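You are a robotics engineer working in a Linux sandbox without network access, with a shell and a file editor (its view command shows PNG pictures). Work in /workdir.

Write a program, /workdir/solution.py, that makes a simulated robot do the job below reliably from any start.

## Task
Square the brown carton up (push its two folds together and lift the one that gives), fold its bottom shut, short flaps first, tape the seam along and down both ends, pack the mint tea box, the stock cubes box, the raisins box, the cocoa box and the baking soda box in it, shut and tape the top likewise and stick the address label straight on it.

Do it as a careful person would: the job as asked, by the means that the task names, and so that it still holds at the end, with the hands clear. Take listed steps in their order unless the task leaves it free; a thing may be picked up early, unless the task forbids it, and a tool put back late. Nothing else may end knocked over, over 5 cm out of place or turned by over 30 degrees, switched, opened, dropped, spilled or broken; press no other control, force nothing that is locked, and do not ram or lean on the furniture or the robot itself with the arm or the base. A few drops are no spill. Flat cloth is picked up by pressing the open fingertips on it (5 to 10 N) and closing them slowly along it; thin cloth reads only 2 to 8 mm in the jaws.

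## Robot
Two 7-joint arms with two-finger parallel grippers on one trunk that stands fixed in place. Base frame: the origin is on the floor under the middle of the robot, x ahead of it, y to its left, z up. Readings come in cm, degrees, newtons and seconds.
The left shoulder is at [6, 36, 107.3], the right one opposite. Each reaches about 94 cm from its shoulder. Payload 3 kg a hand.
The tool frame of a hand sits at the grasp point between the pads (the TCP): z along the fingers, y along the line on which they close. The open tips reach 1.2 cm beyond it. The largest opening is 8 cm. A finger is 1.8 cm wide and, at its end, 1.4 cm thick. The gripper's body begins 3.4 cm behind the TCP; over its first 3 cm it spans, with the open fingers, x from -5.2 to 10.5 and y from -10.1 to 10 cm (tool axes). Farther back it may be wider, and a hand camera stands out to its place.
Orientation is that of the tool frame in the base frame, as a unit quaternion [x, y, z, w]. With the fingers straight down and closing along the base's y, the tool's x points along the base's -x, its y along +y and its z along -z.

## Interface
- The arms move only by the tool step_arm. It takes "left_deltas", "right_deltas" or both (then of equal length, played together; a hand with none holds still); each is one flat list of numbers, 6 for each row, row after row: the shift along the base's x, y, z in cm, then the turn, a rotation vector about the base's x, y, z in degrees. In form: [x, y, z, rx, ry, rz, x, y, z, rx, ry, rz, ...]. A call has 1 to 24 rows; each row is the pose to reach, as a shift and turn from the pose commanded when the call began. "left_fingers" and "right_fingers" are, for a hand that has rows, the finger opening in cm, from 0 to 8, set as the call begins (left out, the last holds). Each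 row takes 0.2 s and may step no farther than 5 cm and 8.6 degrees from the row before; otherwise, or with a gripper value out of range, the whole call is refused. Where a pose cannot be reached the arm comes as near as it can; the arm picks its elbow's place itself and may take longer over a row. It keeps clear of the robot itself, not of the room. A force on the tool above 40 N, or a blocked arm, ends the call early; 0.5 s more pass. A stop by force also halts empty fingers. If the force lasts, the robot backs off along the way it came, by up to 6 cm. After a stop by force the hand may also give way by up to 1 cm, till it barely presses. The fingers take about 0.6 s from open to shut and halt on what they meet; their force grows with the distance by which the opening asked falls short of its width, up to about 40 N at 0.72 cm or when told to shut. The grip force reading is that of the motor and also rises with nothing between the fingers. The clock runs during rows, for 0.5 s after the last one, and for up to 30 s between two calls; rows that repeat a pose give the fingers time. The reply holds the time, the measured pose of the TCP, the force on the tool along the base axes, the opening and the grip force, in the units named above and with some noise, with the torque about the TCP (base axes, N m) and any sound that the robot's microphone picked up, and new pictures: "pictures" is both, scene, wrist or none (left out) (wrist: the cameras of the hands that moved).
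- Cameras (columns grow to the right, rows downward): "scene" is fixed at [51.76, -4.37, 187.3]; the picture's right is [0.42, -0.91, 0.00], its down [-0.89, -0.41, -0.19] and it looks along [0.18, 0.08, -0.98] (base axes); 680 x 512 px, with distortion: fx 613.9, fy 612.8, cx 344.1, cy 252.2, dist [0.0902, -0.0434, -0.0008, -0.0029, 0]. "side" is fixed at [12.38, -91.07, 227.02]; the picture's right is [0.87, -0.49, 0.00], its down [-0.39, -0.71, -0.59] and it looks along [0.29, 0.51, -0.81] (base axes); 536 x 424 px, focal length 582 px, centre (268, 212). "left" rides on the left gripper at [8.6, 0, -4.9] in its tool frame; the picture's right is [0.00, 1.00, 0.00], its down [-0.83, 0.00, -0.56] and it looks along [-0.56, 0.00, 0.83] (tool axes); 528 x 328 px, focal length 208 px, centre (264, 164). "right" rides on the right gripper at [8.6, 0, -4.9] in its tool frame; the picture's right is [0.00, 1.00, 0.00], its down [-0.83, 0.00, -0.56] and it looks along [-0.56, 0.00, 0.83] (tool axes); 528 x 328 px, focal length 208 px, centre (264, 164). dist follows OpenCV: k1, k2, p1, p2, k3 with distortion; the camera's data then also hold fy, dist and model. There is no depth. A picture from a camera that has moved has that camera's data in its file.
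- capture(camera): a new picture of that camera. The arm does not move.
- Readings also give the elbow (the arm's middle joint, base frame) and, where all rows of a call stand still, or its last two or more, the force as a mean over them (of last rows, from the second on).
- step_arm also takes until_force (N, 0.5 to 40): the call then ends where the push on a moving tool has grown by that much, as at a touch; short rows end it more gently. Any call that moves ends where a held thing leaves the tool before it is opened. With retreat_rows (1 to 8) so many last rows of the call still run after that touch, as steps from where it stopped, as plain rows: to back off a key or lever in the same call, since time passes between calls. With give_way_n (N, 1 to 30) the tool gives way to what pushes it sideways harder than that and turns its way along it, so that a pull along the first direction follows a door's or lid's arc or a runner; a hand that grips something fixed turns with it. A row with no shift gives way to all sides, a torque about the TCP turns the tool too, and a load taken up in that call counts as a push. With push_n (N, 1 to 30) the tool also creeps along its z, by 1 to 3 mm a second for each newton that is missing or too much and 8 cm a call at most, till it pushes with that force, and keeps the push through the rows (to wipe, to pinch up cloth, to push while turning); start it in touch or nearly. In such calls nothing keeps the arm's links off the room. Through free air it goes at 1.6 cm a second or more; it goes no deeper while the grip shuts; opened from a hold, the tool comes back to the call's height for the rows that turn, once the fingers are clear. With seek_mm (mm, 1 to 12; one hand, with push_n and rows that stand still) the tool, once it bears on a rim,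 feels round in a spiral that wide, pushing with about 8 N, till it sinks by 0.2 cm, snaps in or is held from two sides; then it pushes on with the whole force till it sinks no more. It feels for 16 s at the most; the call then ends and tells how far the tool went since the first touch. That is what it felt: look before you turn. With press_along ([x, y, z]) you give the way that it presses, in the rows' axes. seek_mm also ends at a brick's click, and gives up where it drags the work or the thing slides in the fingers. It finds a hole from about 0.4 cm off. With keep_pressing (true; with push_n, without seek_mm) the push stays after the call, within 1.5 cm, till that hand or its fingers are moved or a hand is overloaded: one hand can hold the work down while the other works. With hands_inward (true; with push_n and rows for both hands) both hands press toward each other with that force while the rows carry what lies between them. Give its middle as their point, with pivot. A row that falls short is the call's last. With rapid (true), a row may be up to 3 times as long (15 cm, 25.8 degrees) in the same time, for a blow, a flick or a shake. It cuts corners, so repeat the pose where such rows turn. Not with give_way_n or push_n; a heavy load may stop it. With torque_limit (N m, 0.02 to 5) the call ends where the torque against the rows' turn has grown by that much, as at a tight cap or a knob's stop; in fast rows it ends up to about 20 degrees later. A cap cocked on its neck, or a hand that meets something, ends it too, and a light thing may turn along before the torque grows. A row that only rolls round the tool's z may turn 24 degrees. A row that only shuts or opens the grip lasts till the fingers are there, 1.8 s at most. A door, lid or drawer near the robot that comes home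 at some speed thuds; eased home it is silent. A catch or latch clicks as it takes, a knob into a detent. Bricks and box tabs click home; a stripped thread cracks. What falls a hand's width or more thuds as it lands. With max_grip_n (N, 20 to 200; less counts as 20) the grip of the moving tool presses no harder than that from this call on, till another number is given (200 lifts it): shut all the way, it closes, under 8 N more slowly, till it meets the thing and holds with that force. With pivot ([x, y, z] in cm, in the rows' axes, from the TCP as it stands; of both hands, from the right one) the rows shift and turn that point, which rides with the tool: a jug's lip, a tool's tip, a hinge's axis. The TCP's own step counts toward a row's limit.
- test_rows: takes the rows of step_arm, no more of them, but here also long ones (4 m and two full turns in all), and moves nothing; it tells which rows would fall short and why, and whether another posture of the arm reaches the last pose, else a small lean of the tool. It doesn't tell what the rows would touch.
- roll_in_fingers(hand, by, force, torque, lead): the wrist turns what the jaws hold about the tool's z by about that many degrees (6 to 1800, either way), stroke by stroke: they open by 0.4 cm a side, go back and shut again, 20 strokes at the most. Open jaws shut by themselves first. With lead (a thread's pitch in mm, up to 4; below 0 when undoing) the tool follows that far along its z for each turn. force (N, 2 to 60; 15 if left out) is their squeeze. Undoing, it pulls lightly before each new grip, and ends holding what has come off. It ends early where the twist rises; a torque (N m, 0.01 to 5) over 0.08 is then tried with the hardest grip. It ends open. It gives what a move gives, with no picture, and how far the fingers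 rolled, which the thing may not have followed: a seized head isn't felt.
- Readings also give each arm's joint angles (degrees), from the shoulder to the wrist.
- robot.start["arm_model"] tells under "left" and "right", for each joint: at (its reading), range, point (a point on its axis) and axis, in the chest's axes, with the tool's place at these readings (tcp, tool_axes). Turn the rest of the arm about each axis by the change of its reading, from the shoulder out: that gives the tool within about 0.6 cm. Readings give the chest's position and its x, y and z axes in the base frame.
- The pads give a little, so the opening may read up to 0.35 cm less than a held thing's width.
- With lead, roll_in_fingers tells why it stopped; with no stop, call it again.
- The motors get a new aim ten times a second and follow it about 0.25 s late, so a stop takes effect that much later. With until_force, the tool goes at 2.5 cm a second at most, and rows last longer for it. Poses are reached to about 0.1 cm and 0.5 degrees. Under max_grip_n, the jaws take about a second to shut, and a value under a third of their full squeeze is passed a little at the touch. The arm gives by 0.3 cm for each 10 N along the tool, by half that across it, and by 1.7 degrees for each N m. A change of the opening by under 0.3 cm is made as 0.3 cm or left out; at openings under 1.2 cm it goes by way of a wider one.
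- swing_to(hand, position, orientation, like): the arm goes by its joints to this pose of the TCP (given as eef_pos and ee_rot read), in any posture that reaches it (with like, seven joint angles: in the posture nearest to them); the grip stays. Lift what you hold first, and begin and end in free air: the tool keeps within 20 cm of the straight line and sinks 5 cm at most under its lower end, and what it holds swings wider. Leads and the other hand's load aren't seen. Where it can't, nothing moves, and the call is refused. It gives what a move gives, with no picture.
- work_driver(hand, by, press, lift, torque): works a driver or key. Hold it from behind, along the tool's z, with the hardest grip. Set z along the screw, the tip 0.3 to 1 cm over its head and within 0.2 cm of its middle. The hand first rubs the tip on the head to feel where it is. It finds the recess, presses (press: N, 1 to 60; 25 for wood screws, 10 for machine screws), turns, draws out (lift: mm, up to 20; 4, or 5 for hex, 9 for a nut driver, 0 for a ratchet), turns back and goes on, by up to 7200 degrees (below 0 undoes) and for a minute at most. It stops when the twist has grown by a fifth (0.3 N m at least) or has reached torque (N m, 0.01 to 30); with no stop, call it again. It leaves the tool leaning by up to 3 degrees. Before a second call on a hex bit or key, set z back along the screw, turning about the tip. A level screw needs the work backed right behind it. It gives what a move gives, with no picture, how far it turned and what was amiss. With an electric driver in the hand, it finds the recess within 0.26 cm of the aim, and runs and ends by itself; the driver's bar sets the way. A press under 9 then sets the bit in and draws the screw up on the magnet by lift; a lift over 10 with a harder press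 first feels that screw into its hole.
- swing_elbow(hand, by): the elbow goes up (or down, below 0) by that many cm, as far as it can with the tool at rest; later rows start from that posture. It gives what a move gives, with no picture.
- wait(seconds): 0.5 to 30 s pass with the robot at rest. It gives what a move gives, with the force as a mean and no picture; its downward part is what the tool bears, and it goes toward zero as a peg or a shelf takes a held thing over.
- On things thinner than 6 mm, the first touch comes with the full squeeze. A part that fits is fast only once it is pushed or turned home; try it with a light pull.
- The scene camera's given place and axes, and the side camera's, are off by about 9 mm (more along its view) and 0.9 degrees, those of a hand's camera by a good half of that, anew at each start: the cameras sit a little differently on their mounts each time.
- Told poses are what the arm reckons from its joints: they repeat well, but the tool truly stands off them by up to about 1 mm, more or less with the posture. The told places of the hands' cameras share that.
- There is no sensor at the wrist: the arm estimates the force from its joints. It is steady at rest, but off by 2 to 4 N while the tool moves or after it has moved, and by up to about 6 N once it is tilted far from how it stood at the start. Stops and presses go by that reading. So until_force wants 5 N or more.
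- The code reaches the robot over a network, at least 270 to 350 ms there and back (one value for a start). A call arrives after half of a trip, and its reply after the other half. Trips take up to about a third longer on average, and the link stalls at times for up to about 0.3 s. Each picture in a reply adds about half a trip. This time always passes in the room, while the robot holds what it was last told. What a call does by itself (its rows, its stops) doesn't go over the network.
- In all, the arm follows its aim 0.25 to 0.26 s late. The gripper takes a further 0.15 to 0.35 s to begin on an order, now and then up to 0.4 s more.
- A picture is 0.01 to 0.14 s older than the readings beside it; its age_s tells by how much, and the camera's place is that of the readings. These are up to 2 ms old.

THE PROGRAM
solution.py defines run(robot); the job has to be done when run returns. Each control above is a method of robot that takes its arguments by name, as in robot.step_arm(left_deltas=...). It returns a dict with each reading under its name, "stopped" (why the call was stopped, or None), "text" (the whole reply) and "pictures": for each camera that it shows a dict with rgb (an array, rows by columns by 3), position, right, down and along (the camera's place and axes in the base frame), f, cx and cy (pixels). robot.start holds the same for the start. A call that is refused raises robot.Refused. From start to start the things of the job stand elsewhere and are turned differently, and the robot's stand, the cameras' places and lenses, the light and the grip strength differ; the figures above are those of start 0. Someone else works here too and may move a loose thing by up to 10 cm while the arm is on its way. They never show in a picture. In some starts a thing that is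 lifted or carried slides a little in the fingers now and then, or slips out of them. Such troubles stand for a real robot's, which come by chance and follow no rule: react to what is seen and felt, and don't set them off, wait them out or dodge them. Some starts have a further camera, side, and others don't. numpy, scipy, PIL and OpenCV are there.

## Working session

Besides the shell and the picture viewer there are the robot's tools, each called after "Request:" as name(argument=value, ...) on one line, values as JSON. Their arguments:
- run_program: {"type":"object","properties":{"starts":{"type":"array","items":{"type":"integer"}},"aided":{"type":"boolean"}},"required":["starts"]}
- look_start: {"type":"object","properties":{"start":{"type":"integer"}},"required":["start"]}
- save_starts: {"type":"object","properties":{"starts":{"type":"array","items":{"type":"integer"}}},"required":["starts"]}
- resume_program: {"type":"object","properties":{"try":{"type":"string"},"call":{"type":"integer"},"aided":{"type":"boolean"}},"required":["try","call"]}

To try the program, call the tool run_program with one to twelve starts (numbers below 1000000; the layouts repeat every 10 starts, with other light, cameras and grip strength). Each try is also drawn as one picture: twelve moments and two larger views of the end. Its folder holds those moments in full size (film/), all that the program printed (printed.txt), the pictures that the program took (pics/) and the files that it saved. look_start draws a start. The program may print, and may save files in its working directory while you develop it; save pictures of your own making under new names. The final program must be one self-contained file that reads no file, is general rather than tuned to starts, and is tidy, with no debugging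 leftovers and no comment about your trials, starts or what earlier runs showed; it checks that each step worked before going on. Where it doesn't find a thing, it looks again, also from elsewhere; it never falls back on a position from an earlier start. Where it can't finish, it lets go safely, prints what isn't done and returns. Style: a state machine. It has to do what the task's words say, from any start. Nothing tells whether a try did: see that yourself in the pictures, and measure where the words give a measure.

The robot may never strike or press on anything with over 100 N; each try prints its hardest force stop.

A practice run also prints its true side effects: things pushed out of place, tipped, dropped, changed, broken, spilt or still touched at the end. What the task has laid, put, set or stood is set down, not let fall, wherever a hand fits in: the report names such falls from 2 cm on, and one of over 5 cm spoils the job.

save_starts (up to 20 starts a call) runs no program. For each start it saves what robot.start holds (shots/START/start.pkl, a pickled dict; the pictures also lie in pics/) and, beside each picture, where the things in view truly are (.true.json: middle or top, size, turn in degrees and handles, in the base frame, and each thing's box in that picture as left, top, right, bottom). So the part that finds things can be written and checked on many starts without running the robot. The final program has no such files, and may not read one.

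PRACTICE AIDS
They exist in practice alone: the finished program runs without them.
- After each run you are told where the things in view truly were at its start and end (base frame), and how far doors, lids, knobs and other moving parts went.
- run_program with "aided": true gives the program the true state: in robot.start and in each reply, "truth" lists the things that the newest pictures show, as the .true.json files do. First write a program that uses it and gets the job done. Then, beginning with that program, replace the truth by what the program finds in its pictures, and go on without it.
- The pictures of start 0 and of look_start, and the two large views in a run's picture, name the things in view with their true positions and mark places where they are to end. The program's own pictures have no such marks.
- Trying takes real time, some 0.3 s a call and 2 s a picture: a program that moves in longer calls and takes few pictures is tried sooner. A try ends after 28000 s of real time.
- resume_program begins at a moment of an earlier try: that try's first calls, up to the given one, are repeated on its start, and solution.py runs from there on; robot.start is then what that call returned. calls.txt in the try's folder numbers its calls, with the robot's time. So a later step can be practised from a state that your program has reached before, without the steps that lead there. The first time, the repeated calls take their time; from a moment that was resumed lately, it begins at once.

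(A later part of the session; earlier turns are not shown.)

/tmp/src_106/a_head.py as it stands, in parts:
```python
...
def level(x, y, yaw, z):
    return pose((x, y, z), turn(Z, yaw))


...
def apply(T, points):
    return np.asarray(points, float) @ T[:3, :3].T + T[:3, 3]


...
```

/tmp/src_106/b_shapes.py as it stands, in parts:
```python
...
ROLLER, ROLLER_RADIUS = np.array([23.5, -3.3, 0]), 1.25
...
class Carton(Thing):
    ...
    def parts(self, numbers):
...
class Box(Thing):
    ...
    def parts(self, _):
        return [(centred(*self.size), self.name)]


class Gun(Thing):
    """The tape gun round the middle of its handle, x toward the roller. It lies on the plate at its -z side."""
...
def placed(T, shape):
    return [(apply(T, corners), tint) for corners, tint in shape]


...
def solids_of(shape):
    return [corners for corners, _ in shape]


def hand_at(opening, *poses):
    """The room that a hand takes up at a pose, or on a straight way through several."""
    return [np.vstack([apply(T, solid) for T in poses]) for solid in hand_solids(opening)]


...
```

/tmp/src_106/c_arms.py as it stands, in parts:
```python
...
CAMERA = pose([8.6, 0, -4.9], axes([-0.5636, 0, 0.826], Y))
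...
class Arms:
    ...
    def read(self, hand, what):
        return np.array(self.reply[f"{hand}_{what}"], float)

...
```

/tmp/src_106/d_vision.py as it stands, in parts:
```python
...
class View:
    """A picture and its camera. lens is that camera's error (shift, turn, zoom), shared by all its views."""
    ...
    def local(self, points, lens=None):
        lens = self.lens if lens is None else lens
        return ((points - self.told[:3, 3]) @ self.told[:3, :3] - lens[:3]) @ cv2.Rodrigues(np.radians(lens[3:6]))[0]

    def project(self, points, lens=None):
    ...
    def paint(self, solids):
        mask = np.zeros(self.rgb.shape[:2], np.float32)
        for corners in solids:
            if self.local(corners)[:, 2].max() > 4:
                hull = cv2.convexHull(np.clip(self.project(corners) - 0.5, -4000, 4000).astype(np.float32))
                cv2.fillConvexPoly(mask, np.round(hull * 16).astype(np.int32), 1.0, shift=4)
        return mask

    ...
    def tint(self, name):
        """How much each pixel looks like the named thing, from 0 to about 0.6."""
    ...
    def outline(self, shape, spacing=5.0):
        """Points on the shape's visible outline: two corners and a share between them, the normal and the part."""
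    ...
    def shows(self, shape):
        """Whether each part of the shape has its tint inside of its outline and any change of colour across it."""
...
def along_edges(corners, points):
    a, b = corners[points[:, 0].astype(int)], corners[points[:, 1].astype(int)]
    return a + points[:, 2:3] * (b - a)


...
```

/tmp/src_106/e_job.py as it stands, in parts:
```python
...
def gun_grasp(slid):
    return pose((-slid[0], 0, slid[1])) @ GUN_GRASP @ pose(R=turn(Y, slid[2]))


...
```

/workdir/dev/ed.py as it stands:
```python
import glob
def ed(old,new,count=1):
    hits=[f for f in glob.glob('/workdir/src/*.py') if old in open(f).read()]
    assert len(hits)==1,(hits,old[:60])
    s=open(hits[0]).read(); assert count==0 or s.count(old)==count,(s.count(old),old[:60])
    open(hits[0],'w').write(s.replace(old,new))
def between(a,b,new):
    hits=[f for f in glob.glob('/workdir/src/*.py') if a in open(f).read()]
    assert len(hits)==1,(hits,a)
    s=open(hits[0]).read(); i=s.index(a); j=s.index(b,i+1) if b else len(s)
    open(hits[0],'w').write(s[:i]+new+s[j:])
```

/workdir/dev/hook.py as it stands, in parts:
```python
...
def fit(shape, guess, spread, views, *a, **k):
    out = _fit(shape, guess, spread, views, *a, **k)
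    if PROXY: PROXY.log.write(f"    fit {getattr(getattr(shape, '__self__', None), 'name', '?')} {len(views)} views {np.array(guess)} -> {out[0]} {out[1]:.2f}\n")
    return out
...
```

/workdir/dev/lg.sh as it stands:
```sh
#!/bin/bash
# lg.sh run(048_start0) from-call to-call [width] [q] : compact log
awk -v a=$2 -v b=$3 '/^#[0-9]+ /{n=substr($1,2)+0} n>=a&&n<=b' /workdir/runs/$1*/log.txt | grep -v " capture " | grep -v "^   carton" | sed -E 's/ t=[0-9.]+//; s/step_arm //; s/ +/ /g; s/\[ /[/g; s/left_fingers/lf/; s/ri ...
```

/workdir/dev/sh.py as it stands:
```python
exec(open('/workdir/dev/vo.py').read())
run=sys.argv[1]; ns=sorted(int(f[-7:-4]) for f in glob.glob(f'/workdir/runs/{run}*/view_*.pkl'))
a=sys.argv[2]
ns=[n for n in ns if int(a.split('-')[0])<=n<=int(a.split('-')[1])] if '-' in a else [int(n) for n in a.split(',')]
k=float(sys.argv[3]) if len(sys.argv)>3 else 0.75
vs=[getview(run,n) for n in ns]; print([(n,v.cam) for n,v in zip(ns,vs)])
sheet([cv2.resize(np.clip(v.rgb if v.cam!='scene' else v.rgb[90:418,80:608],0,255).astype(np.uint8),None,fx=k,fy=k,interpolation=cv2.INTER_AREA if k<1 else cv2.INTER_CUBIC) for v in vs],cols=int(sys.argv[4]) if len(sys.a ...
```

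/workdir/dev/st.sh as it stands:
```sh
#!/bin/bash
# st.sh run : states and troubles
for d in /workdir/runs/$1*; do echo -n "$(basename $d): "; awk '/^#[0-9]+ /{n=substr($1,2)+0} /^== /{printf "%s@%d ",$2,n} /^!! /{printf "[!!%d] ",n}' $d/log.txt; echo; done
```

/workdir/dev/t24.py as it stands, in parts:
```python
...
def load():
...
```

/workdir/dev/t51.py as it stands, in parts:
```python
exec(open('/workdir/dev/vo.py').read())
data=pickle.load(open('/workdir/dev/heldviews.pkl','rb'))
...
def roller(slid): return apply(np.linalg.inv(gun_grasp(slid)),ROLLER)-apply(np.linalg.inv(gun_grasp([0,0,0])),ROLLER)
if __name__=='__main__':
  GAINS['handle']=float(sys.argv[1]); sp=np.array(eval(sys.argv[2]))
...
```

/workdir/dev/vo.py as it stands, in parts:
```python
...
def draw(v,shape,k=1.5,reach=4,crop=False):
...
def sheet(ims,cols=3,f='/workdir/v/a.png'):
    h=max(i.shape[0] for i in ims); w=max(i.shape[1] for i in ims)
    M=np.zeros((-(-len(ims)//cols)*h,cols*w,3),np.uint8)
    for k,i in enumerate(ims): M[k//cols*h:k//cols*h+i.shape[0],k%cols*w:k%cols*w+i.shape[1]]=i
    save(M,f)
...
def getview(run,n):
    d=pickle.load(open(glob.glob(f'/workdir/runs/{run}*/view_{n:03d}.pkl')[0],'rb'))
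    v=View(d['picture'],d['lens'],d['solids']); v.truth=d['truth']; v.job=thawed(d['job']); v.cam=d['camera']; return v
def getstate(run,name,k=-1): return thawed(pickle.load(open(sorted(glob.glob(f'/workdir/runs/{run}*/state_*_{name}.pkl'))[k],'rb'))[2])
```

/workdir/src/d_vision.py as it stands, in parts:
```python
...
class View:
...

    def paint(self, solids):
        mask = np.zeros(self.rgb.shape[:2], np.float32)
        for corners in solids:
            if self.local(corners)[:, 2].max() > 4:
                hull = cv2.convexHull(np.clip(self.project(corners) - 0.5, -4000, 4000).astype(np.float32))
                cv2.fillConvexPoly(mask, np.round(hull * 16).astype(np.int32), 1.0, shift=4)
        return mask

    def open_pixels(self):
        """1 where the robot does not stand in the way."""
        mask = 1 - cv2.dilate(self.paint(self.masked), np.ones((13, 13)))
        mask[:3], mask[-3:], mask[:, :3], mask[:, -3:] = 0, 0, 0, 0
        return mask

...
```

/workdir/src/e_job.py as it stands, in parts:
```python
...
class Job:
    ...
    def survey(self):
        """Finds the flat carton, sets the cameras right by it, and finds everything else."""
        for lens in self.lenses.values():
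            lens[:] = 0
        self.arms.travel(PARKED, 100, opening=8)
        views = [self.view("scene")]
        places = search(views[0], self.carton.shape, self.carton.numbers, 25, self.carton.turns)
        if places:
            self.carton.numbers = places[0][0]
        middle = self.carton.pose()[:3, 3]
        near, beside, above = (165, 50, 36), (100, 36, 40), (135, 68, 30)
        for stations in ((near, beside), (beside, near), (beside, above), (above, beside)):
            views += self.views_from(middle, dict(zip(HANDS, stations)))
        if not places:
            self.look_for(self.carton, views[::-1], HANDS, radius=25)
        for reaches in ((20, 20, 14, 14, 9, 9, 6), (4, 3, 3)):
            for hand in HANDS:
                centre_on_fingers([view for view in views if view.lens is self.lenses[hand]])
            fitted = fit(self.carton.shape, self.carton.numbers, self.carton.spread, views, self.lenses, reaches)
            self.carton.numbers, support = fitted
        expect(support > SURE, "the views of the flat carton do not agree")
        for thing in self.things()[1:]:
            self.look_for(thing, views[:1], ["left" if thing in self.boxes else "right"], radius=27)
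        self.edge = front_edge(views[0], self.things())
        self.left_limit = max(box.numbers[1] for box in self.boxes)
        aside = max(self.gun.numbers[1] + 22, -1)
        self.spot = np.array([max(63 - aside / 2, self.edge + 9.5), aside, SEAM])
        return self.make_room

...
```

View /workdir/v/a.png

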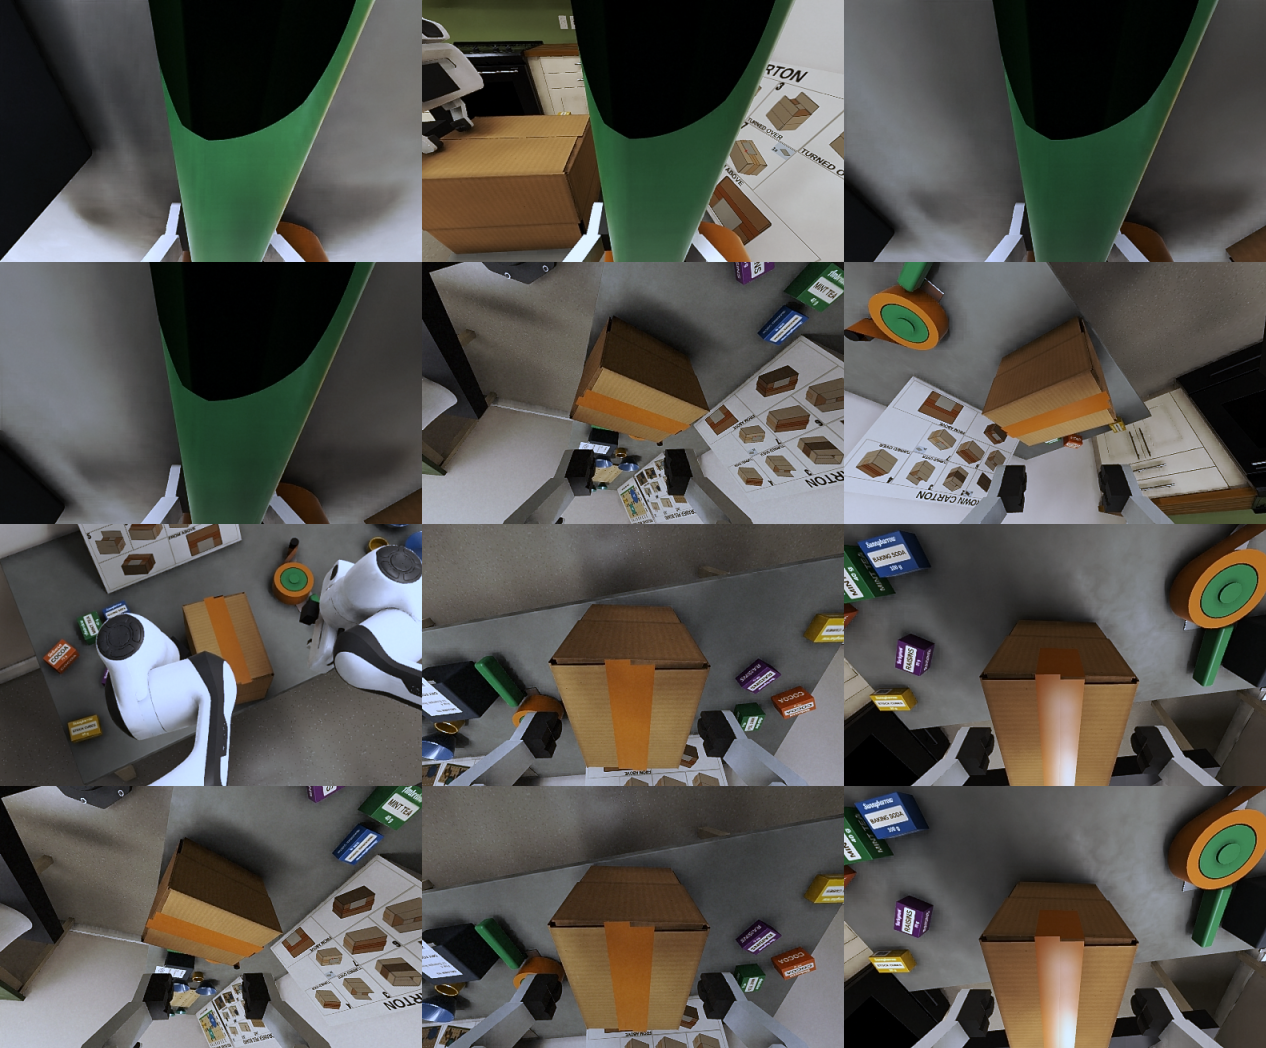

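```bash
cd /workdir/dev; cat > t60.py <<'EOF'
exec(open('/workdir/dev/vo.py').read())
gun=Gun([0,0,0])
def held(run,n):
    v=getview(run,n); T=v.told@np.linalg.inv(CAMERA); v.masked=hand_at(2.2,T)
    return v,(lambda slid: placed(T @ level(0, *slid[3:], 0) @ np.linalg.inv(gun_grasp(slid)), gun.parts()))
if __name__=='__main__':
    ims=[]
    for n in (96,107):
        v,shape=held('106_start89',n); print(v.lens, v.shows(shape([0]*5)))
        print('hole',v.rgb[40:120,260:340].mean((0,1)),v.rgb[40:120,260:340].std((0,1)),'left',v.rgb[10:50,200:215].mean((0,1)),'feeder',v.rgb[100:200,10:40].mean((0,1)))
        pts=v.outline(shape([0]*5)); P=along_edges(np.vstack(solids_of(shape([0]*5))),pts)
        print(np.c_[v.project(P),v.local(P)[:,2],pts[:,5]][::12].round(1).tolist())
        ims+=[draw(v,shape([0]*5),k=1),np.repeat((v.tint('handle')*400)[...,None],3,2).clip(0,255)]
    for run in sorted(glob.glob('/workdir/runs/10[56]_*')):
        J=getstate(run.split('/')[-1],'make_room',0); print(run[-7:],J.lenses['right'][:3],end='; ')
    sheet(ims,2)
EOF
python3 t60.py
```

```text
[-0.38 -0.71  0.56 -0.01  0.18  0.36  0.  ] False
hole [1.44 4.37 1.67] [0.81 1.2  1.1 ] left [ 3.89 13.41  5.07] feeder [14.9  16.96 19.89]
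[[365.3, 282.1, 11.0, 0.0], [401.9, 314.6, 11.6, 0.0], [379.8, 169.0, 2.6, 2.0], [348.0, 252.2, 3.7, 2.0], [200.8, 142.4, 2.4, 2.0]]
[-0.38 -0.71  0.56 -0.01  0.18  0.36  0.  ] False
hole [0.71 1.86 1.02] [0.66 0.83 0.88] left [1.71 6.1  2.16] feeder [54.38 45.12 35.76]
[[365.3, 282.1, 11.0, 0.0], [401.9, 314.6, 11.6, 0.0], [379.8, 169.0, 2.6, 2.0], [348.0, 252.2, 3.7, 2.0], [200.8, 142.4, 2.4, 2.0]]
start70 [-0.21 -0.24  0.55]; start71 [-0.1  -0.1  -0.16]; start72 [ 0.4  -0.03 -0.21]; start73 [ 0.05  0.19 -1.18]; start74 [ 0.55  0.55 -0.29]; start75 [ 0.01 -0.16 -0.59]; start76 [-0.15  0.34  0.94]; start77 [-0.08  0.02 -0.04]; start78 [-0.05  0.36 -0.31]; start79 [ 0.17  0.38 -0.17]; start80 [-0.1  -0.49  0.37]; start81 [ 0.32 -0.76  0.07]; start82 [-0.36 -0.48 -0.17]; start83 [-0.03  0.23  0.4 ]; start84 [ 0.12 -0.28  0.7 ]; start85 [0.02 0.12 0.23]; start86 [-0.05 -0.51 -0.08]; start87 [0.29 0.28 1.82]; start88 [ 0.08  0.25 -0.86]; start89 [-0.38 -0.71  0.56]; 
```

View /workdir/v/a.png

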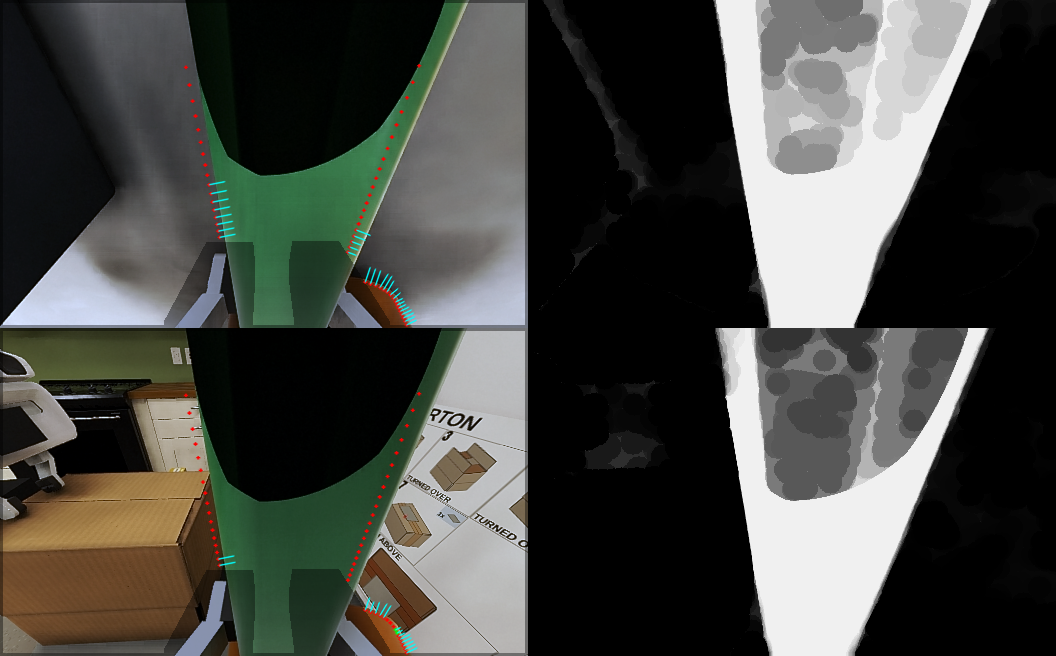

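```bash
cd /workdir/dev; cat > t61.py <<'EOF'
exec(open('/workdir/dev/vo.py').read())
out=[]
for run in sorted(glob.glob('/workdir/runs/10[256]_*')):
    seq=[]
    for f in sorted(glob.glob(run+'/view_*.pkl')):
        d=pickle.load(open(f,'rb'))
        if d['camera']!='right': continue
        J=d['job'][2]; h=J['held'].get('right')
        if h and h[1]=='tape gun': seq.append(dict(n=int(f[-7:-4]),picture=d['picture'],lens=d['lens'],first=not np.any(J['seen']) ,seen=J['seen']))
        elif seq: out.append((run[-11:],seq)); seq=[]
    if seq: out.append((run[-11:],seq))
pickle.dump(out,open('/workdir/dev/held2.pkl','wb')); print(len(out),sum(len(s) for _,s in out))
EOF
python3 t61.py
cat > t62.py <<'EOF'
exec(open('/workdir/dev/vo.py').read())
data=pickle.load(open('/workdir/dev/held2.pkl','rb')); gun=Gun([0,0,0])
def setup(d):
    v=View(d['picture'],d['lens'],[]); T=v.told@np.linalg.inv(CAMERA); v.masked=hand_at(2.2,T)
    return v,(lambda slid: placed(T @ level(0, *slid[3:], 0) @ np.linalg.inv(gun_grasp(slid)), gun.parts()))
def roller(slid): return apply(np.linalg.inv(gun_grasp(slid)),ROLLER)-apply(np.linalg.inv(gun_grasp([0,0,0])),ROLLER)
if __name__=='__main__':
  done=set()
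  for run,seq in data:
    if run in done: continue
    done.add(run); v,shape=setup(seq[0]); o=[]
    for reaches in ((20,14,14,9,9,6,4,3,3),(40,30,20,14,9,6,4,3,3)):
        f,sup=fit(shape,[0,0,0,0,0],[2, 1, 8, 0.3, 3],[v],reaches=reaches); o.append(f"{np.round(f,1).tolist()} {sup:.2f} r={np.linalg.norm(roller(f)):.1f} {int(v.shows(shape(f)))}")
    print(run[-2:],int(v.shows(shape([0]*5))),' | '.join(o))
EOF
python3 t62.py
```

```text
71 427
60 0 [-0.4, -0.0, -0.2, -0.2, 0.3] 1.00 r=0.4 1 | [-0.4, -0.0, -0.2, -0.2, 0.3] 1.00 r=0.4 1
61 1 [0.0, -0.0, 0.3, -0.0, 0.2] 1.00 r=0.1 1 | [0.0, -0.0, 0.3, -0.0, 0.2] 1.00 r=0.1 1
62 0 [-0.1, -0.2, -0.4, -0.1, 0.5] 1.00 r=0.1 1 | [-0.1, -0.2, -0.4, -0.1, 0.5] 1.00 r=0.1 1
63 0 [-0.0, 0.1, -1.2, -0.0, -0.8] 0.44 r=0.5 1 | [-0.0, 0.1, -1.2, -0.0, -0.8] 0.43 r=0.5 1
64 0 [-0.3, -0.1, -0.1, -0.1, -0.0] 0.99 r=0.3 1 | [-0.3, -0.1, -0.2, -0.1, -0.0] 0.99 r=0.3 1
65 1 [-0.2, 0.0, -0.2, -0.1, 0.2] 1.00 r=0.2 1 | [-0.2, 0.0, -0.3, -0.1, 0.2] 1.00 r=0.2 1
66 1 [-0.1, -0.1, -0.0, -0.0, 0.5] 1.00 r=0.1 1 | [-0.1, -0.1, -0.0, -0.0, 0.5] 1.00 r=0.1 1
67 0 [-0.0, -0.1, 1.0, 0.1, 0.1] 1.00 r=0.4 1 | [-0.0, -0.0, 1.0, 0.1, 0.1] 1.00 r=0.4 1
68 0 [-0.2, 0.1, 0.6, -0.0, -0.2] 1.00 r=0.2 1 | [-0.2, 0.1, 0.6, -0.0, -0.2] 1.00 r=0.2 1
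69 0 [-0.0, 0.0, -0.4, 0.1, 0.2] 1.00 r=0.2 1 | [-0.0, 0.0, -0.4, 0.1, 0.2] 1.00 r=0.2 1
70 1 [-0.0, -0.1, 0.3, 0.0, -0.0] 1.00 r=0.2 1 | [-0.0, -0.1, 0.3, 0.0, -0.1] 1.00 r=0.2 1
71 1 [0.1, 0.1, -0.2, -0.0, 0.5] 1.00 r=0.1 1 | [0.1, 0.1, -0.2, -0.0, 0.5] 1.00 r=0.1 1
72 0 [-0.4, 0.0, 0.2, -0.1, 0.0] 1.00 r=0.4 1 | [-0.4, 0.0, 0.2, -0.1, 0.0] 1.00 r=0.4 1
73 0 [0.0, 0.1, 0.9, -0.0, -0.2] 1.00 r=0.2 1 | [0.0, 0.1, 0.9, -0.0, -0.2] 1.00 r=0.2 1
74 1 [-0.3, -0.1, -0.8, -0.1, 0.0] 1.00 r=0.3 1 | [-0.3, -0.1, -0.8, -0.1, 0.0] 1.00 r=0.3 1
75 1 [-0.2, 0.0, 0.3, -0.1, 0.3] 1.00 r=0.2 1 | [-0.2, -0.0, -0.0, -0.1, 0.4] 1.00 r=0.2 1
76 0 [-0.1, -0.1, 0.5, -0.0, 0.9] 1.00 r=0.3 1 | [-0.1, -0.1, 0.5, -0.0, 0.9] 1.00 r=0.3 1
77 0 [-0.2, -0.0, 0.2, -0.0, 0.3] 1.00 r=0.2 1 | [-0.2, -0.0, 0.2, -0.0, 0.3] 1.00 r=0.2 1
78 0 [-0.1, 0.0, 0.4, -0.0, -0.4] 0.99 r=0.2 1 | [-0.1, 0.0, 0.4, -0.0, -0.4] 0.99 r=0.2 1
79 1 [-0.1, -0.0, -0.3, -0.1, 0.4] 1.00 r=0.1 1 | [-0.1, -0.0, -0.3, -0.1, 0.4] 1.00 r=0.1 1
80 0 [-0.3, 0.1, 0.2, -0.0, 0.6] 1.00 r=0.3 1 | [-0.3, 0.1, 0.2, -0.0, 0.6] 1.00 r=0.3 1
81 1 [-0.3, -0.1, 0.0, -0.1, 0.4] 1.00 r=0.4 1 | [-0.3, -0.1, 0.0, -0.1, 0.4] 1.00 r=0.4 1
82 0 [-0.1, -0.1, 1.1, 0.1, -0.3] 0.99 r=0.5 1 | [-0.1, -0.1, 1.1, 0.1, -0.3] 0.99 r=0.5 1
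83 1 [-0.2, 0.0, -0.1, -0.0, -0.3] 1.00 r=0.2 1 | [-0.2, 0.0, -0.1, -0.0, -0.3] 1.00 r=0.2 1
84 1 [-0.2, -0.1, -0.6, -0.0, 0.1] 0.86 r=0.2 1 | [-0.2, -0.1, -0.6, -0.0, 0.1] 0.83 r=0.2 1
85 1 [-0.3, -0.0, 0.1, -0.1, 0.3] 1.00 r=0.3 1 | [-0.3, -0.0, 0.1, -0.1, 0.3] 1.00 r=0.3 1
86 0 [-0.4, 0.0, 0.7, -0.0, -0.0] 1.00 r=0.4 1 | [-0.4, 0.0, 0.7, -0.0, -0.0] 1.00 r=0.4 1
87 1 [-0.1, 0.1, 2.3, -0.0, 0.1] 1.00 r=0.6 1 | [-0.1, 0.1, 2.3, -0.0, 0.1] 1.00 r=0.6 1
88 1 [-0.1, 0.1, 0.6, -0.1, -0.2] 1.00 r=0.1 1 | [-0.1, 0.1, 0.6, -0.1, -0.2] 1.00 r=0.1 1
89 0 [-0.2, 0.0, -0.8, 0.1, 0.3] 0.54 r=0.4 0 | [-0.2, 0.1, -0.8, 0.1, 0.3] 0.54 r=0.4 0
```

```bash
cd /workdir/dev; cat > t63.py <<'EOF'
exec(open('/workdir/dev/t62.py').read().split("if __name__")[0])
ims=[];done=set()
for run,seq in data:
    if run in done or run[-2:] not in ('63','89','84','87'): continue
    done.add(run); v,shape=setup(seq[0])
    f,sup=fit(shape,[0,0,0,0,0],[2, 1, 8, 0.3, 3],[v],reaches=(40,30,20,14,9,6,4,3,3)); print(run,v.lens[:3])
    ims.append(draw(v,shape(f),k=1.2,reach=9))
    if run[-2:]=='89': print(np.round(v.tint('handle')[130,385:425:2],2)); print(v.rgb[130,385:425:2].round().astype(int).tolist())
sheet(ims,2)
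EOF
python3 t63.py
```

```text
102_start63 [ 0.13 -0.71  0.88]
106_start84 [ 0.12 -0.28  0.7 ]
106_start87 [0.29 0.28 1.82]
106_start89 [-0.38 -0.71  0.56]
[0.6  0.6  0.6  0.6  0.6  0.6  0.6  0.6  0.6  0.6  0.6  0.45 0.02 0.02 0.01 0.01 0.01 0.01 0.01 0.01]
[[69, 130, 92], [67, 129, 89], [63, 125, 83], [61, 124, 81], [58, 119, 76], [57, 115, 72], [58, 114, 72], [57, 111, 66], [58, 113, 68], [61, 113, 69], [64, 116, 71], [73, 118, 69], [113, 140, 93], [168, 179, 150], [109, 109, 93], [111, 111, 112], [112, 112, 113], [108, 109, 109], [108, 107, 109], [107, 107, 108]]
```

View /workdir/v/a.png

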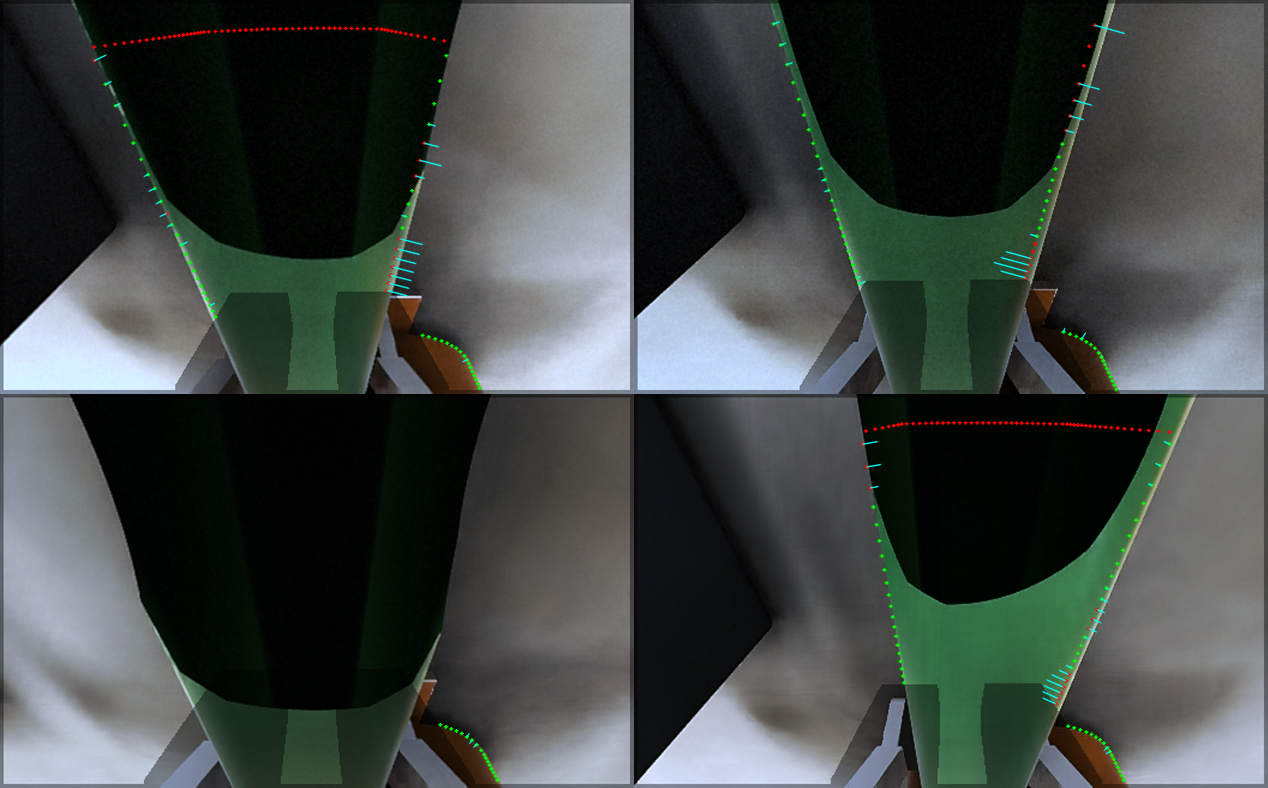

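```bash
cd /workdir/dev; cat > /tmp/e2.py <<'EOF'
import sys; sys.path.insert(0,'/workdir/dev')
from ed import *
ed('''    def paint(self, solids):
''','''    def paint(self, solids, beyond=0.5):
''')
ed('''            if self.local(corners)[:, 2].max() > 4:''','''            if self.local(corners)[:, 2].max() > beyond:''')
ed('''cv2.dilate(self.paint(self.masked), np.ones((13, 13)))''','''cv2.dilate(self.paint(self.masked, beyond=4), np.ones((13, 13)))''')
EOF
python3 /tmp/e2.py
cat > t64.py <<'EOF'
exec(open('/workdir/dev/t62.py').read().split("if __name__")[0])
for run,seq in data:
    seen=np.zeros(5); o=[]; bad=False
    for d in seq:
        v,shape=setup(d); support=v.shows(shape(seen)); k=0
        for guess in itertools.product((0, 3, 6), (0, 2.5), (0, -15, 15, 35), (0,), (0, 5, -5)):
            if support < 0.7:
                k+=1; fitted = fit(shape, guess, [2, 1, 8, 0.3, 3], [v], reaches=(20, 14, 14, 9, 9, 6, 4, 3, 3))
                seen, support = max((seen, support), fitted, key=lambda pair: pair[1])
        r=roller(seen); o.append('=' if k==0 else f"{d['n']}:{k}x {r[0]:.1f},{r[2]:.1f} {support:.2f}"); bad|=k>1 or np.linalg.norm(r)>0.65
    if bad or run[-2:] in('63','89'): print(run,' | '.join(o))
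EOF
time python3 t64.py
```

```text
102_start63 116:1x 0.0,0.5 0.90 | = | = | = | = | = | =
102_start63 = | 371:1x 0.2,0.2 1.00 | = | = | = | = | 394:1x 0.4,-0.4 0.98
102_start66 = | = | = | 129:1x 0.2,-0.4 1.00 | = | 142:1x -0.5,0.2 1.00 | 145:1x -1.8,-2.8 0.75 | 147:2x -0.4,0.5 1.00
102_start66 333:1x 0.1,-0.1 1.00 | = | = | = | = | 364:1x -0.3,0.1 1.00 | 367:2x 0.1,0.1 1.00 | 369:2x -0.3,1.0 1.00 | =
105_start71 = | = | = | 116:1x -0.3,0.4 1.00 | = | 129:1x -0.4,0.6 1.00 | 132:2x -0.2,0.1 0.95
106_start82 334:1x 0.3,-0.0 1.00 | = | = | = | = | = | 368:1x -0.3,0.2 0.99 | 370:2x -0.2,-0.0 0.99
106_start86 = | 194:72x 0.6,3.3 0.30
106_start86 = | = | = | = | = | = | 516:2x 0.0,0.2 1.00 | 518:2x -0.0,0.2 1.00 | 520:2x -0.5,0.0 1.00
106_start87 = | = | = | = | = | 391:1x -0.3,1.7 1.00 | =
106_start89 96:1x 0.2,0.3 1.00 | =
106_start89 168:1x 0.3,-0.2 1.00
106_start89 192:1x 0.4,0.2 1.00
106_start89 240:1x 0.4,-0.3 1.00
106_start89 263:1x 0.4,0.1 1.00 | = | = | = | = | = | = | =
106_start89 354:1x 0.5,0.1 1.00 | = | = | = | = | = | =
106_start89 435:1x 0.1,0.3 1.00
106_start89 476:1x -0.0,0.3 1.00
106_start89 508:1x 0.4,0.2 1.00
106_start89 568:1x 0.2,-0.1 1.00
106_start89 592:1x 0.3,-0.1 1.00
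real	0m28.024s
user	0m27.554s
sys	0m0.226s
```

```bash
cd /workdir/dev; cat > t65.py <<'EOF'
exec(open('/workdir/dev/t62.py').read().split("if __name__")[0])
ims=[]
for run,seq in data:
    seen=np.zeros(5)
    for d in seq:
        v,shape=setup(d); support=v.shows(shape(seen)); k=0
        if (run[-2:],d['n']) not in (('66',142),('66',145),('66',147),('87',387),('87',391),('86',194)) and not (run[-2:]=='87' and 380<d['n']<391): continue
        for guess in itertools.product((0, 3, 6), (0, 2.5), (0, -15, 15, 35), (0,), (0, 5, -5)):
            if k==0 or support < 0.7:
                k+=1; fitted = fit(shape, guess, [2, 1, 8, 0.3, 3], [v], reaches=(20, 14, 14, 9, 9, 6, 4, 3, 3))
                seen, support = max((seen, support*(k>1)), fitted, key=lambda pair: pair[1])
        print(run,d['n'],seen.round(1),support); ims.append(draw(v,shape(seen),k=0.8,reach=9))
sheet(ims,3)
EOF
python3 t65.py; ./st.sh 106_start86 | cut -c1-700; grep -n "^#1[0-9][0-9] \|^!!\|^==" ../runs/106_start86/log.txt | awk -F'#' '{n=$2+0} n>=140&&n<=200' | head -0; ./lg.sh 106_start86 135 172 150 | grep -v "fit " | head -50
```

```text
102_start66 142 [ 0.4 -0.1 -1.  -0.   0.7] 1.0
102_start66 145 [ 2.  -0.9  5.6  0.2  3.1] 0.7474747474747475
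102_start66 147 [ 0.3 -0.  -1.6 -0.   4.1] 1.0
106_start86 194 [-0.4  1.7 -5.4  0.6  4.8] 0.29508196721311475
106_start87 385 [-0.2  2.3  3.6  0.1  0.4] 1.0
106_start87 391 [0.3 2.5 2.6 0.1 0.9] 1.0
106_start86: survey@0 make_room@14 [!!21] recover@21 find_box@23 find_box@38 make_room@44 slide_flat@44 make_room@54 slide_flat@54 square_up@54 stand_up@71 fold_short_flaps@90 fold_long_flaps@100 take_gun@111 start_tape@127 [!!151] recover@151 find_gun@162 take_gun@168 start_tape@184 [!!194] recover@194 find_gun@205 take_gun@211 start_tape@235 tape_seam@250 end_tape@260 return_gun@273 check_tape@284 turn_over@294 check_turn@308 spread_flaps@316 pack@346 pack@362 pack@380 pack@398 pack@415 fold_short_flaps@437 fold_long_flaps@447 take_gun@459 start_tape@483 tape_seam@498 end_tape@508 return_gun@523 check_tape@534 take_label@544 lay_label@557 press_label@568 
#138 |r p=[83.4 -3.8 104.9] F=[4.5 -0.6 -1.9] 
#140 |r p=[81.1 -3.4 104.0] F=[5.3 -0.4 -3.0] 
#141 |r p=[78.9 -3.2 104.1] F=[10.1 -0.5 -2.1] 
#142 |r p=[81.6 -3.5 104.0] F=[5.1 -1.1 -1.7] 
#143 |r p=[81.1 -3.4 104.0] F=[4.5 0.9 -2.8] 
#144 |r p=[78.3 -3.0 104.1] F=[8.4 -0.2 -3.1] 
#145 |r p=[81.6 -3.4 104.0] F=[5.4 0.3 -3.5] 
#146 |r p=[80.9 -4.3 104.0] F=[4.1 0.3 -4.1] 
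#147 |r p=[78.0 -4.0 104.1] F=[7.5 -0.7 -3.7] 
#148 |r p=[81.4 -4.5 104.0] F=[4.3 1.9 -3.4] 
#149 |r p=[81.3 -2.5 104.0] F=[4.1 -0.8 -2.1] 
#150 |r p=[78.5 -2.1 104.1] F=[9.9 -0.4 -2.6] 
#151 |r p=[81.9 -2.5 104.0] F=[4.6 1.4 -3.1] 
!! the tape does not stick
== recover
#152 |l p=[35.9 34.0 105.6] F=[-0.1 -0.4 -0.1] 
#153 |r p=[68.3 -18.9 97.6] F=[1.6 -0.1 -4.2] 
#154 |r p=[66.3 -21.3 79.1] F=[0.8 -1.8 -3.5] 
#155 until_force=7 |r p=[66.3 -21.2 76.0] F=[-0.9 -1.2 -1.7] stopped in row 19 TOUCH
#156 rf=4.2 |r p=[66.3 -21.2 76.0] F=[-0.6 -1.2 -1.7] 
#157 |r p=[66.3 -21.2 81.0] F=[-1.7 -0.2 0.2] 
#158 |l p=[36.0 34.0 106.] F=[0.6 0.5 1.1] |r p=[36.0 -34.0 106.] F=[-0.5 -0.9 -0.2] 
#159 |l p=[58.7 14.8 108.0] F=[0.1 0.7 -1.1] |r p=[53.7 -14.5 107.9] F=[1.2 0.1 -0.3] 
== find_gun
#163 |l p=[36.0 34.0 106.] F=[0.7 0.9 0.1] |r p=[36.0 -34.0 106.] F=[-0.9 0.6 0.7] 
#165 |r p=[71.2 -16.5 100.2] F=[0.4 -1.4 -0.5] 
#167 |r p=[77.3 -29.7 100.0] F=[-0.3 0.2 0.0] 
== take_gun
#169 |l p=[36.0 34.0 106.] F=[-0.1 1.6 -1.4] |r p=[36.1 -34.0 106.0] F=[-1.3 0.4 0.8] 
#170 rf=4.2 |r p=[67.2 -21.1 88.0] F=[-1.6 -1.2 -0.7] 
#172 |r p=[67.2 -21.1 82.9] F=[0.3 -0.5 -0.4] 
```

View /workdir/v/a.png

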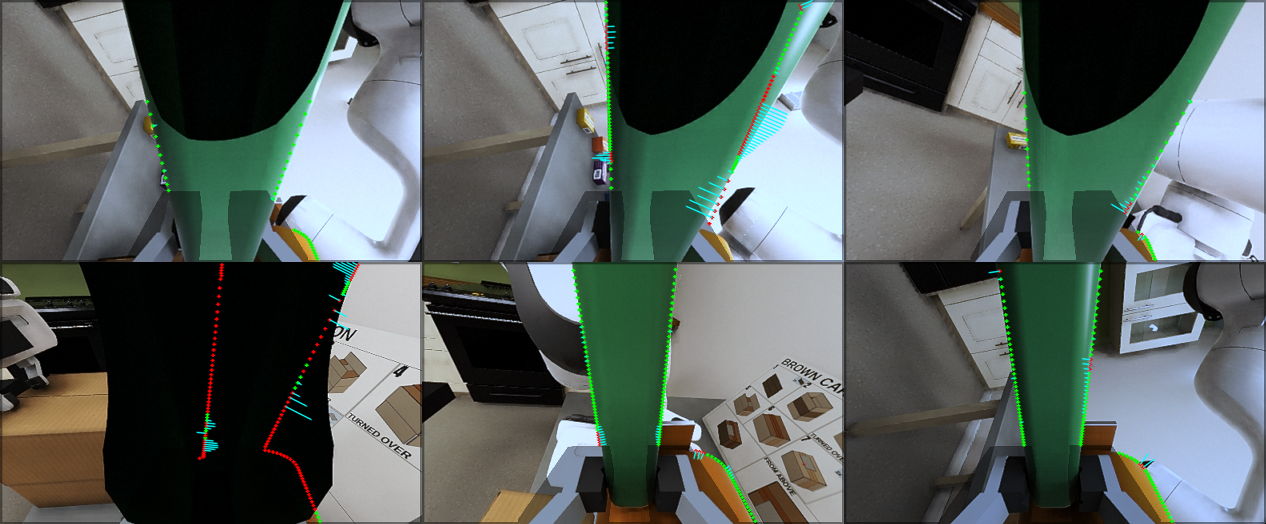

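```bash
cd /workdir; dev/lg.sh 106_start86 127 141 170 | grep -v "fit ? "; echo ...; dev/lg.sh 106_start86 235 250 170 | grep -v "fit ? "; python3 dev/sh.py 106_start86 126-139 0.8 3
```

```text
#127 |r p=[65.3 -21.2 78.4] F=[-0.5 -1.3 -4.2] 
== start_tape
#128 |r p=[77.5 -21.6 108.0] F=[3.5 -0.9 -3.1] 
#129 |r p=[79.9 -21.6 97.4] F=[4.3 -0.2 -3.4] 
#130 |r p=[79.9 -21.7 97.4] F=[4.1 -0.3 -3.1] 
#131 swing_elbow hand=right by=25 |r p=[79.9 -21.7 97.4] F=[4.8 -0.7 -4.6] right hand OOR: row 1
 fit carton 1 views [64.6 -1.4 -10.2 87.0 52.1 95.9 51.9 93.4] -> [64.6 -1.4 -10.2 87.0 51.9 95.9 51.9 93.4] 0.90
#133 lf=4.0 |l p=[56.3 0.1 100.3] F=[2.9 0.4 -0.4] 
#134 |l p=[56.4 0.0 93.3] F=[1.5 0.6 9.8] 
 fit carton 2 views [64.6 -1.4 -10.2 87.0 90.0 90.0 90.0 90.0] -> [64.8 -1.3 -9.7 87.0 90.0 90.0 90.0 90.0] 0.77
#138 |r p=[83.4 -3.8 104.9] F=[4.5 -0.6 -1.9] 
#140 |r p=[81.1 -3.4 104.0] F=[5.3 -0.4 -3.0] 
#141 |r p=[78.9 -3.2 104.1] F=[10.1 -0.5 -2.1] 
...
#235 |r p=[64.0 -20.7 78.4] F=[0.3 -1.2 -4.5] 
== start_tape
#236 |r p=[75.2 -21.4 106.4] F=[4.3 1.3 -4.9] 
#237 |r p=[79.7 -21.7 97.5] F=[5.1 1.0 -2.4] 
#238 |r p=[79.6 -21.7 97.5] F=[4.3 1.5 -2.0] 
#239 swing_elbow hand=right by=25 |r p=[79.6 -21.7 97.5] F=[4.4 0.6 -3.5] right hand OOR: row 1
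 fit carton 1 views [64.3 -1.4 -10.4 87.7 53.8 97.8 53.6 92.2] -> [64.3 -1.3 -10.4 87.9 53.6 97.7 53.7 92.3] 0.91
#241 lf=4.0 |l p=[56.0 0.1 100.2] F=[1.3 0.7 0.1] 
#242 |l p=[56.1 0.1 93.2] F=[2.2 0.4 10.4] 
 fit carton 2 views [64.3 -1.4 -10.4 87.7 90.0 90.0 90.0 90.0] -> [64.6 -1.4 -10.2 87.7 90.0 90.0 90.0 90.0] 0.84
#246 |r p=[83.1 -4.0 104.9] F=[3.1 -0.7 -2.6] 
#248 |r p=[80.9 -3.6 104.9] F=[5.8 0.5 -3.1] 
#249 |r p=[78.6 -3.3 104.9] F=[8.4 -2.3 -1.5] heard: rip
#250 |r p=[78.1 -3.2 109.8] F=[9.1 -3.5 -2.9] heard: rip
== tape_seam
[(126, 'right'), (132, 'scene'), (135, 'left'), (136, 'scene'), (137, 'right'), (139, 'right')]
```

View /workdir/v/a.png

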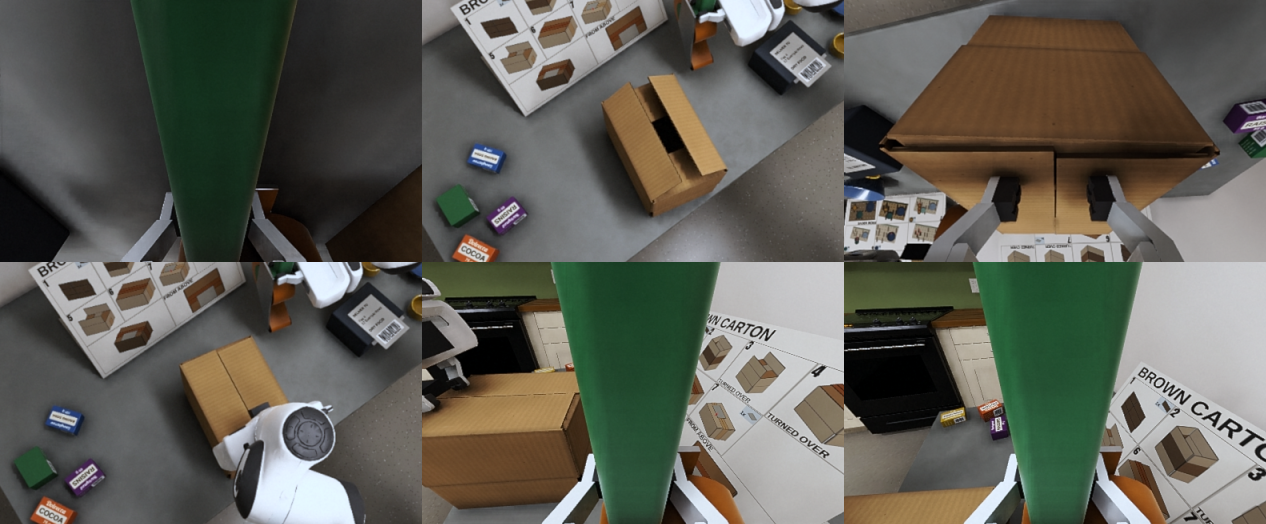

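```bash
cd /workdir; dev/lg.sh 106_start86 139 139 170 | head -4; cd dev; sed -i "s/if bad or run\[-2:\] in('63','89')/if run[-2:]=='86' or any('x' in x and np.hypot(*map(float,x.split()[1].split(',')))>0.5 for x in o)/" t64.py; python3 t64.py | cut -c1-200
```

```text
 fit ? 1 views [0 0 0 0 0] -> [-1.2 0.0 0.5 0.0 0.1] 0.87
102_start63 = | 371:1x 0.2,0.2 1.00 | = | = | = | = | 394:1x 0.4,-0.4 0.98
102_start66 = | = | = | 129:1x 0.2,-0.4 1.00 | = | 142:1x -0.5,0.2 1.00 | 145:1x -1.8,-2.8 0.75 | 147:2x -0.4,0.5 1.00
102_start66 333:1x 0.1,-0.1 1.00 | = | = | = | = | 364:1x -0.3,0.1 1.00 | 367:2x 0.1,0.1 1.00 | 369:2x -0.3,1.0 1.00 | =
102_start67 96:1x 0.1,-0.4 1.00 | = | = | 113:1x -0.4,0.4 1.00 | = | 126:1x -0.3,0.4 1.00 | =
105_start71 = | = | = | 116:1x -0.3,0.4 1.00 | = | 129:1x -0.4,0.6 1.00 | 132:2x -0.2,0.1 0.95
105_start78 116:1x 0.1,-0.1 0.99 | = | = | = | = | = | 149:1x -0.2,0.5 0.92
105_start78 402:1x 0.1,-0.2 0.99 | = | = | = | = | = | 436:1x -0.2,0.6 1.00
106_start82 106:1x 0.1,-0.5 0.99 | = | = | = | = | = | 140:1x -0.3,0.3 0.95
106_start86 126:1x 0.4,-0.2 1.00 | = | =
106_start86 = | 194:72x 0.6,3.3 0.30
106_start86 234:1x 0.4,-0.2 0.92 | = | = | 252:1x 0.2,-0.1 1.00 | = | 265:1x 0.0,0.2 1.00 | 268:1x 0.1,0.0 0.95 | 270:1x -0.0,0.1 1.00
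106_start86 = | = | = | = | = | = | 516:2x 0.0,0.2 1.00 | 518:2x -0.0,0.2 1.00 | 520:2x -0.5,0.0 1.00
106_start87 = | = | = | = | = | 391:1x -0.3,1.7 1.00 | =
106_start89 354:1x 0.5,0.1 1.00 | = | = | = | = | = | =
```

```bash
cd /workdir/dev; ./lg.sh 106_start86 126 137 170 | grep "fit ? "; cat > t66.py <<'EOF'
exec(open('/workdir/dev/t62.py').read().split("if __name__")[0])
ims=[]
for run,seq in data:
    for d in seq:
        if run[-2:]=='86' and d['n'] in (126,137,139):
            v,shape=setup(d); f,s = fit(shape, [0]*5, [2, 1, 8, 0.3, 3], [v], reaches=(20, 14, 14, 9, 9, 6, 4, 3, 3))
            print(d['n'],v.shows(shape([0]*5)),f.round(1),s); ims.append(draw(v,shape(f),k=2,reach=9)[380:,400:900]); ims.append(np.repeat(cv2.resize(v.tint('roll'),None,fx=2,fy=2)[380:,400:900,None]*400,3,2).clip(0,255))
sheet(ims,2)
EOF
python3 t66.py
```

```text
 fit ? 1 views [0 0 0 0 0] -> [-0.3 0.1 0.6 -0.0 -0.2] 1.00
 fit ? 1 views [0 0 0 0 0] -> [-0.2 0.1 -0.2 0.1 -0.1] 0.89
126 False [-0.4  0.   0.7 -0.  -0. ] 1.0
137 True [-0.2 -0.   0.1  0.  -0.2] 0.8863636363636364
139 True [-1.3 -0.1  0.7 -0.   0.2] 0.8641975308641975
```

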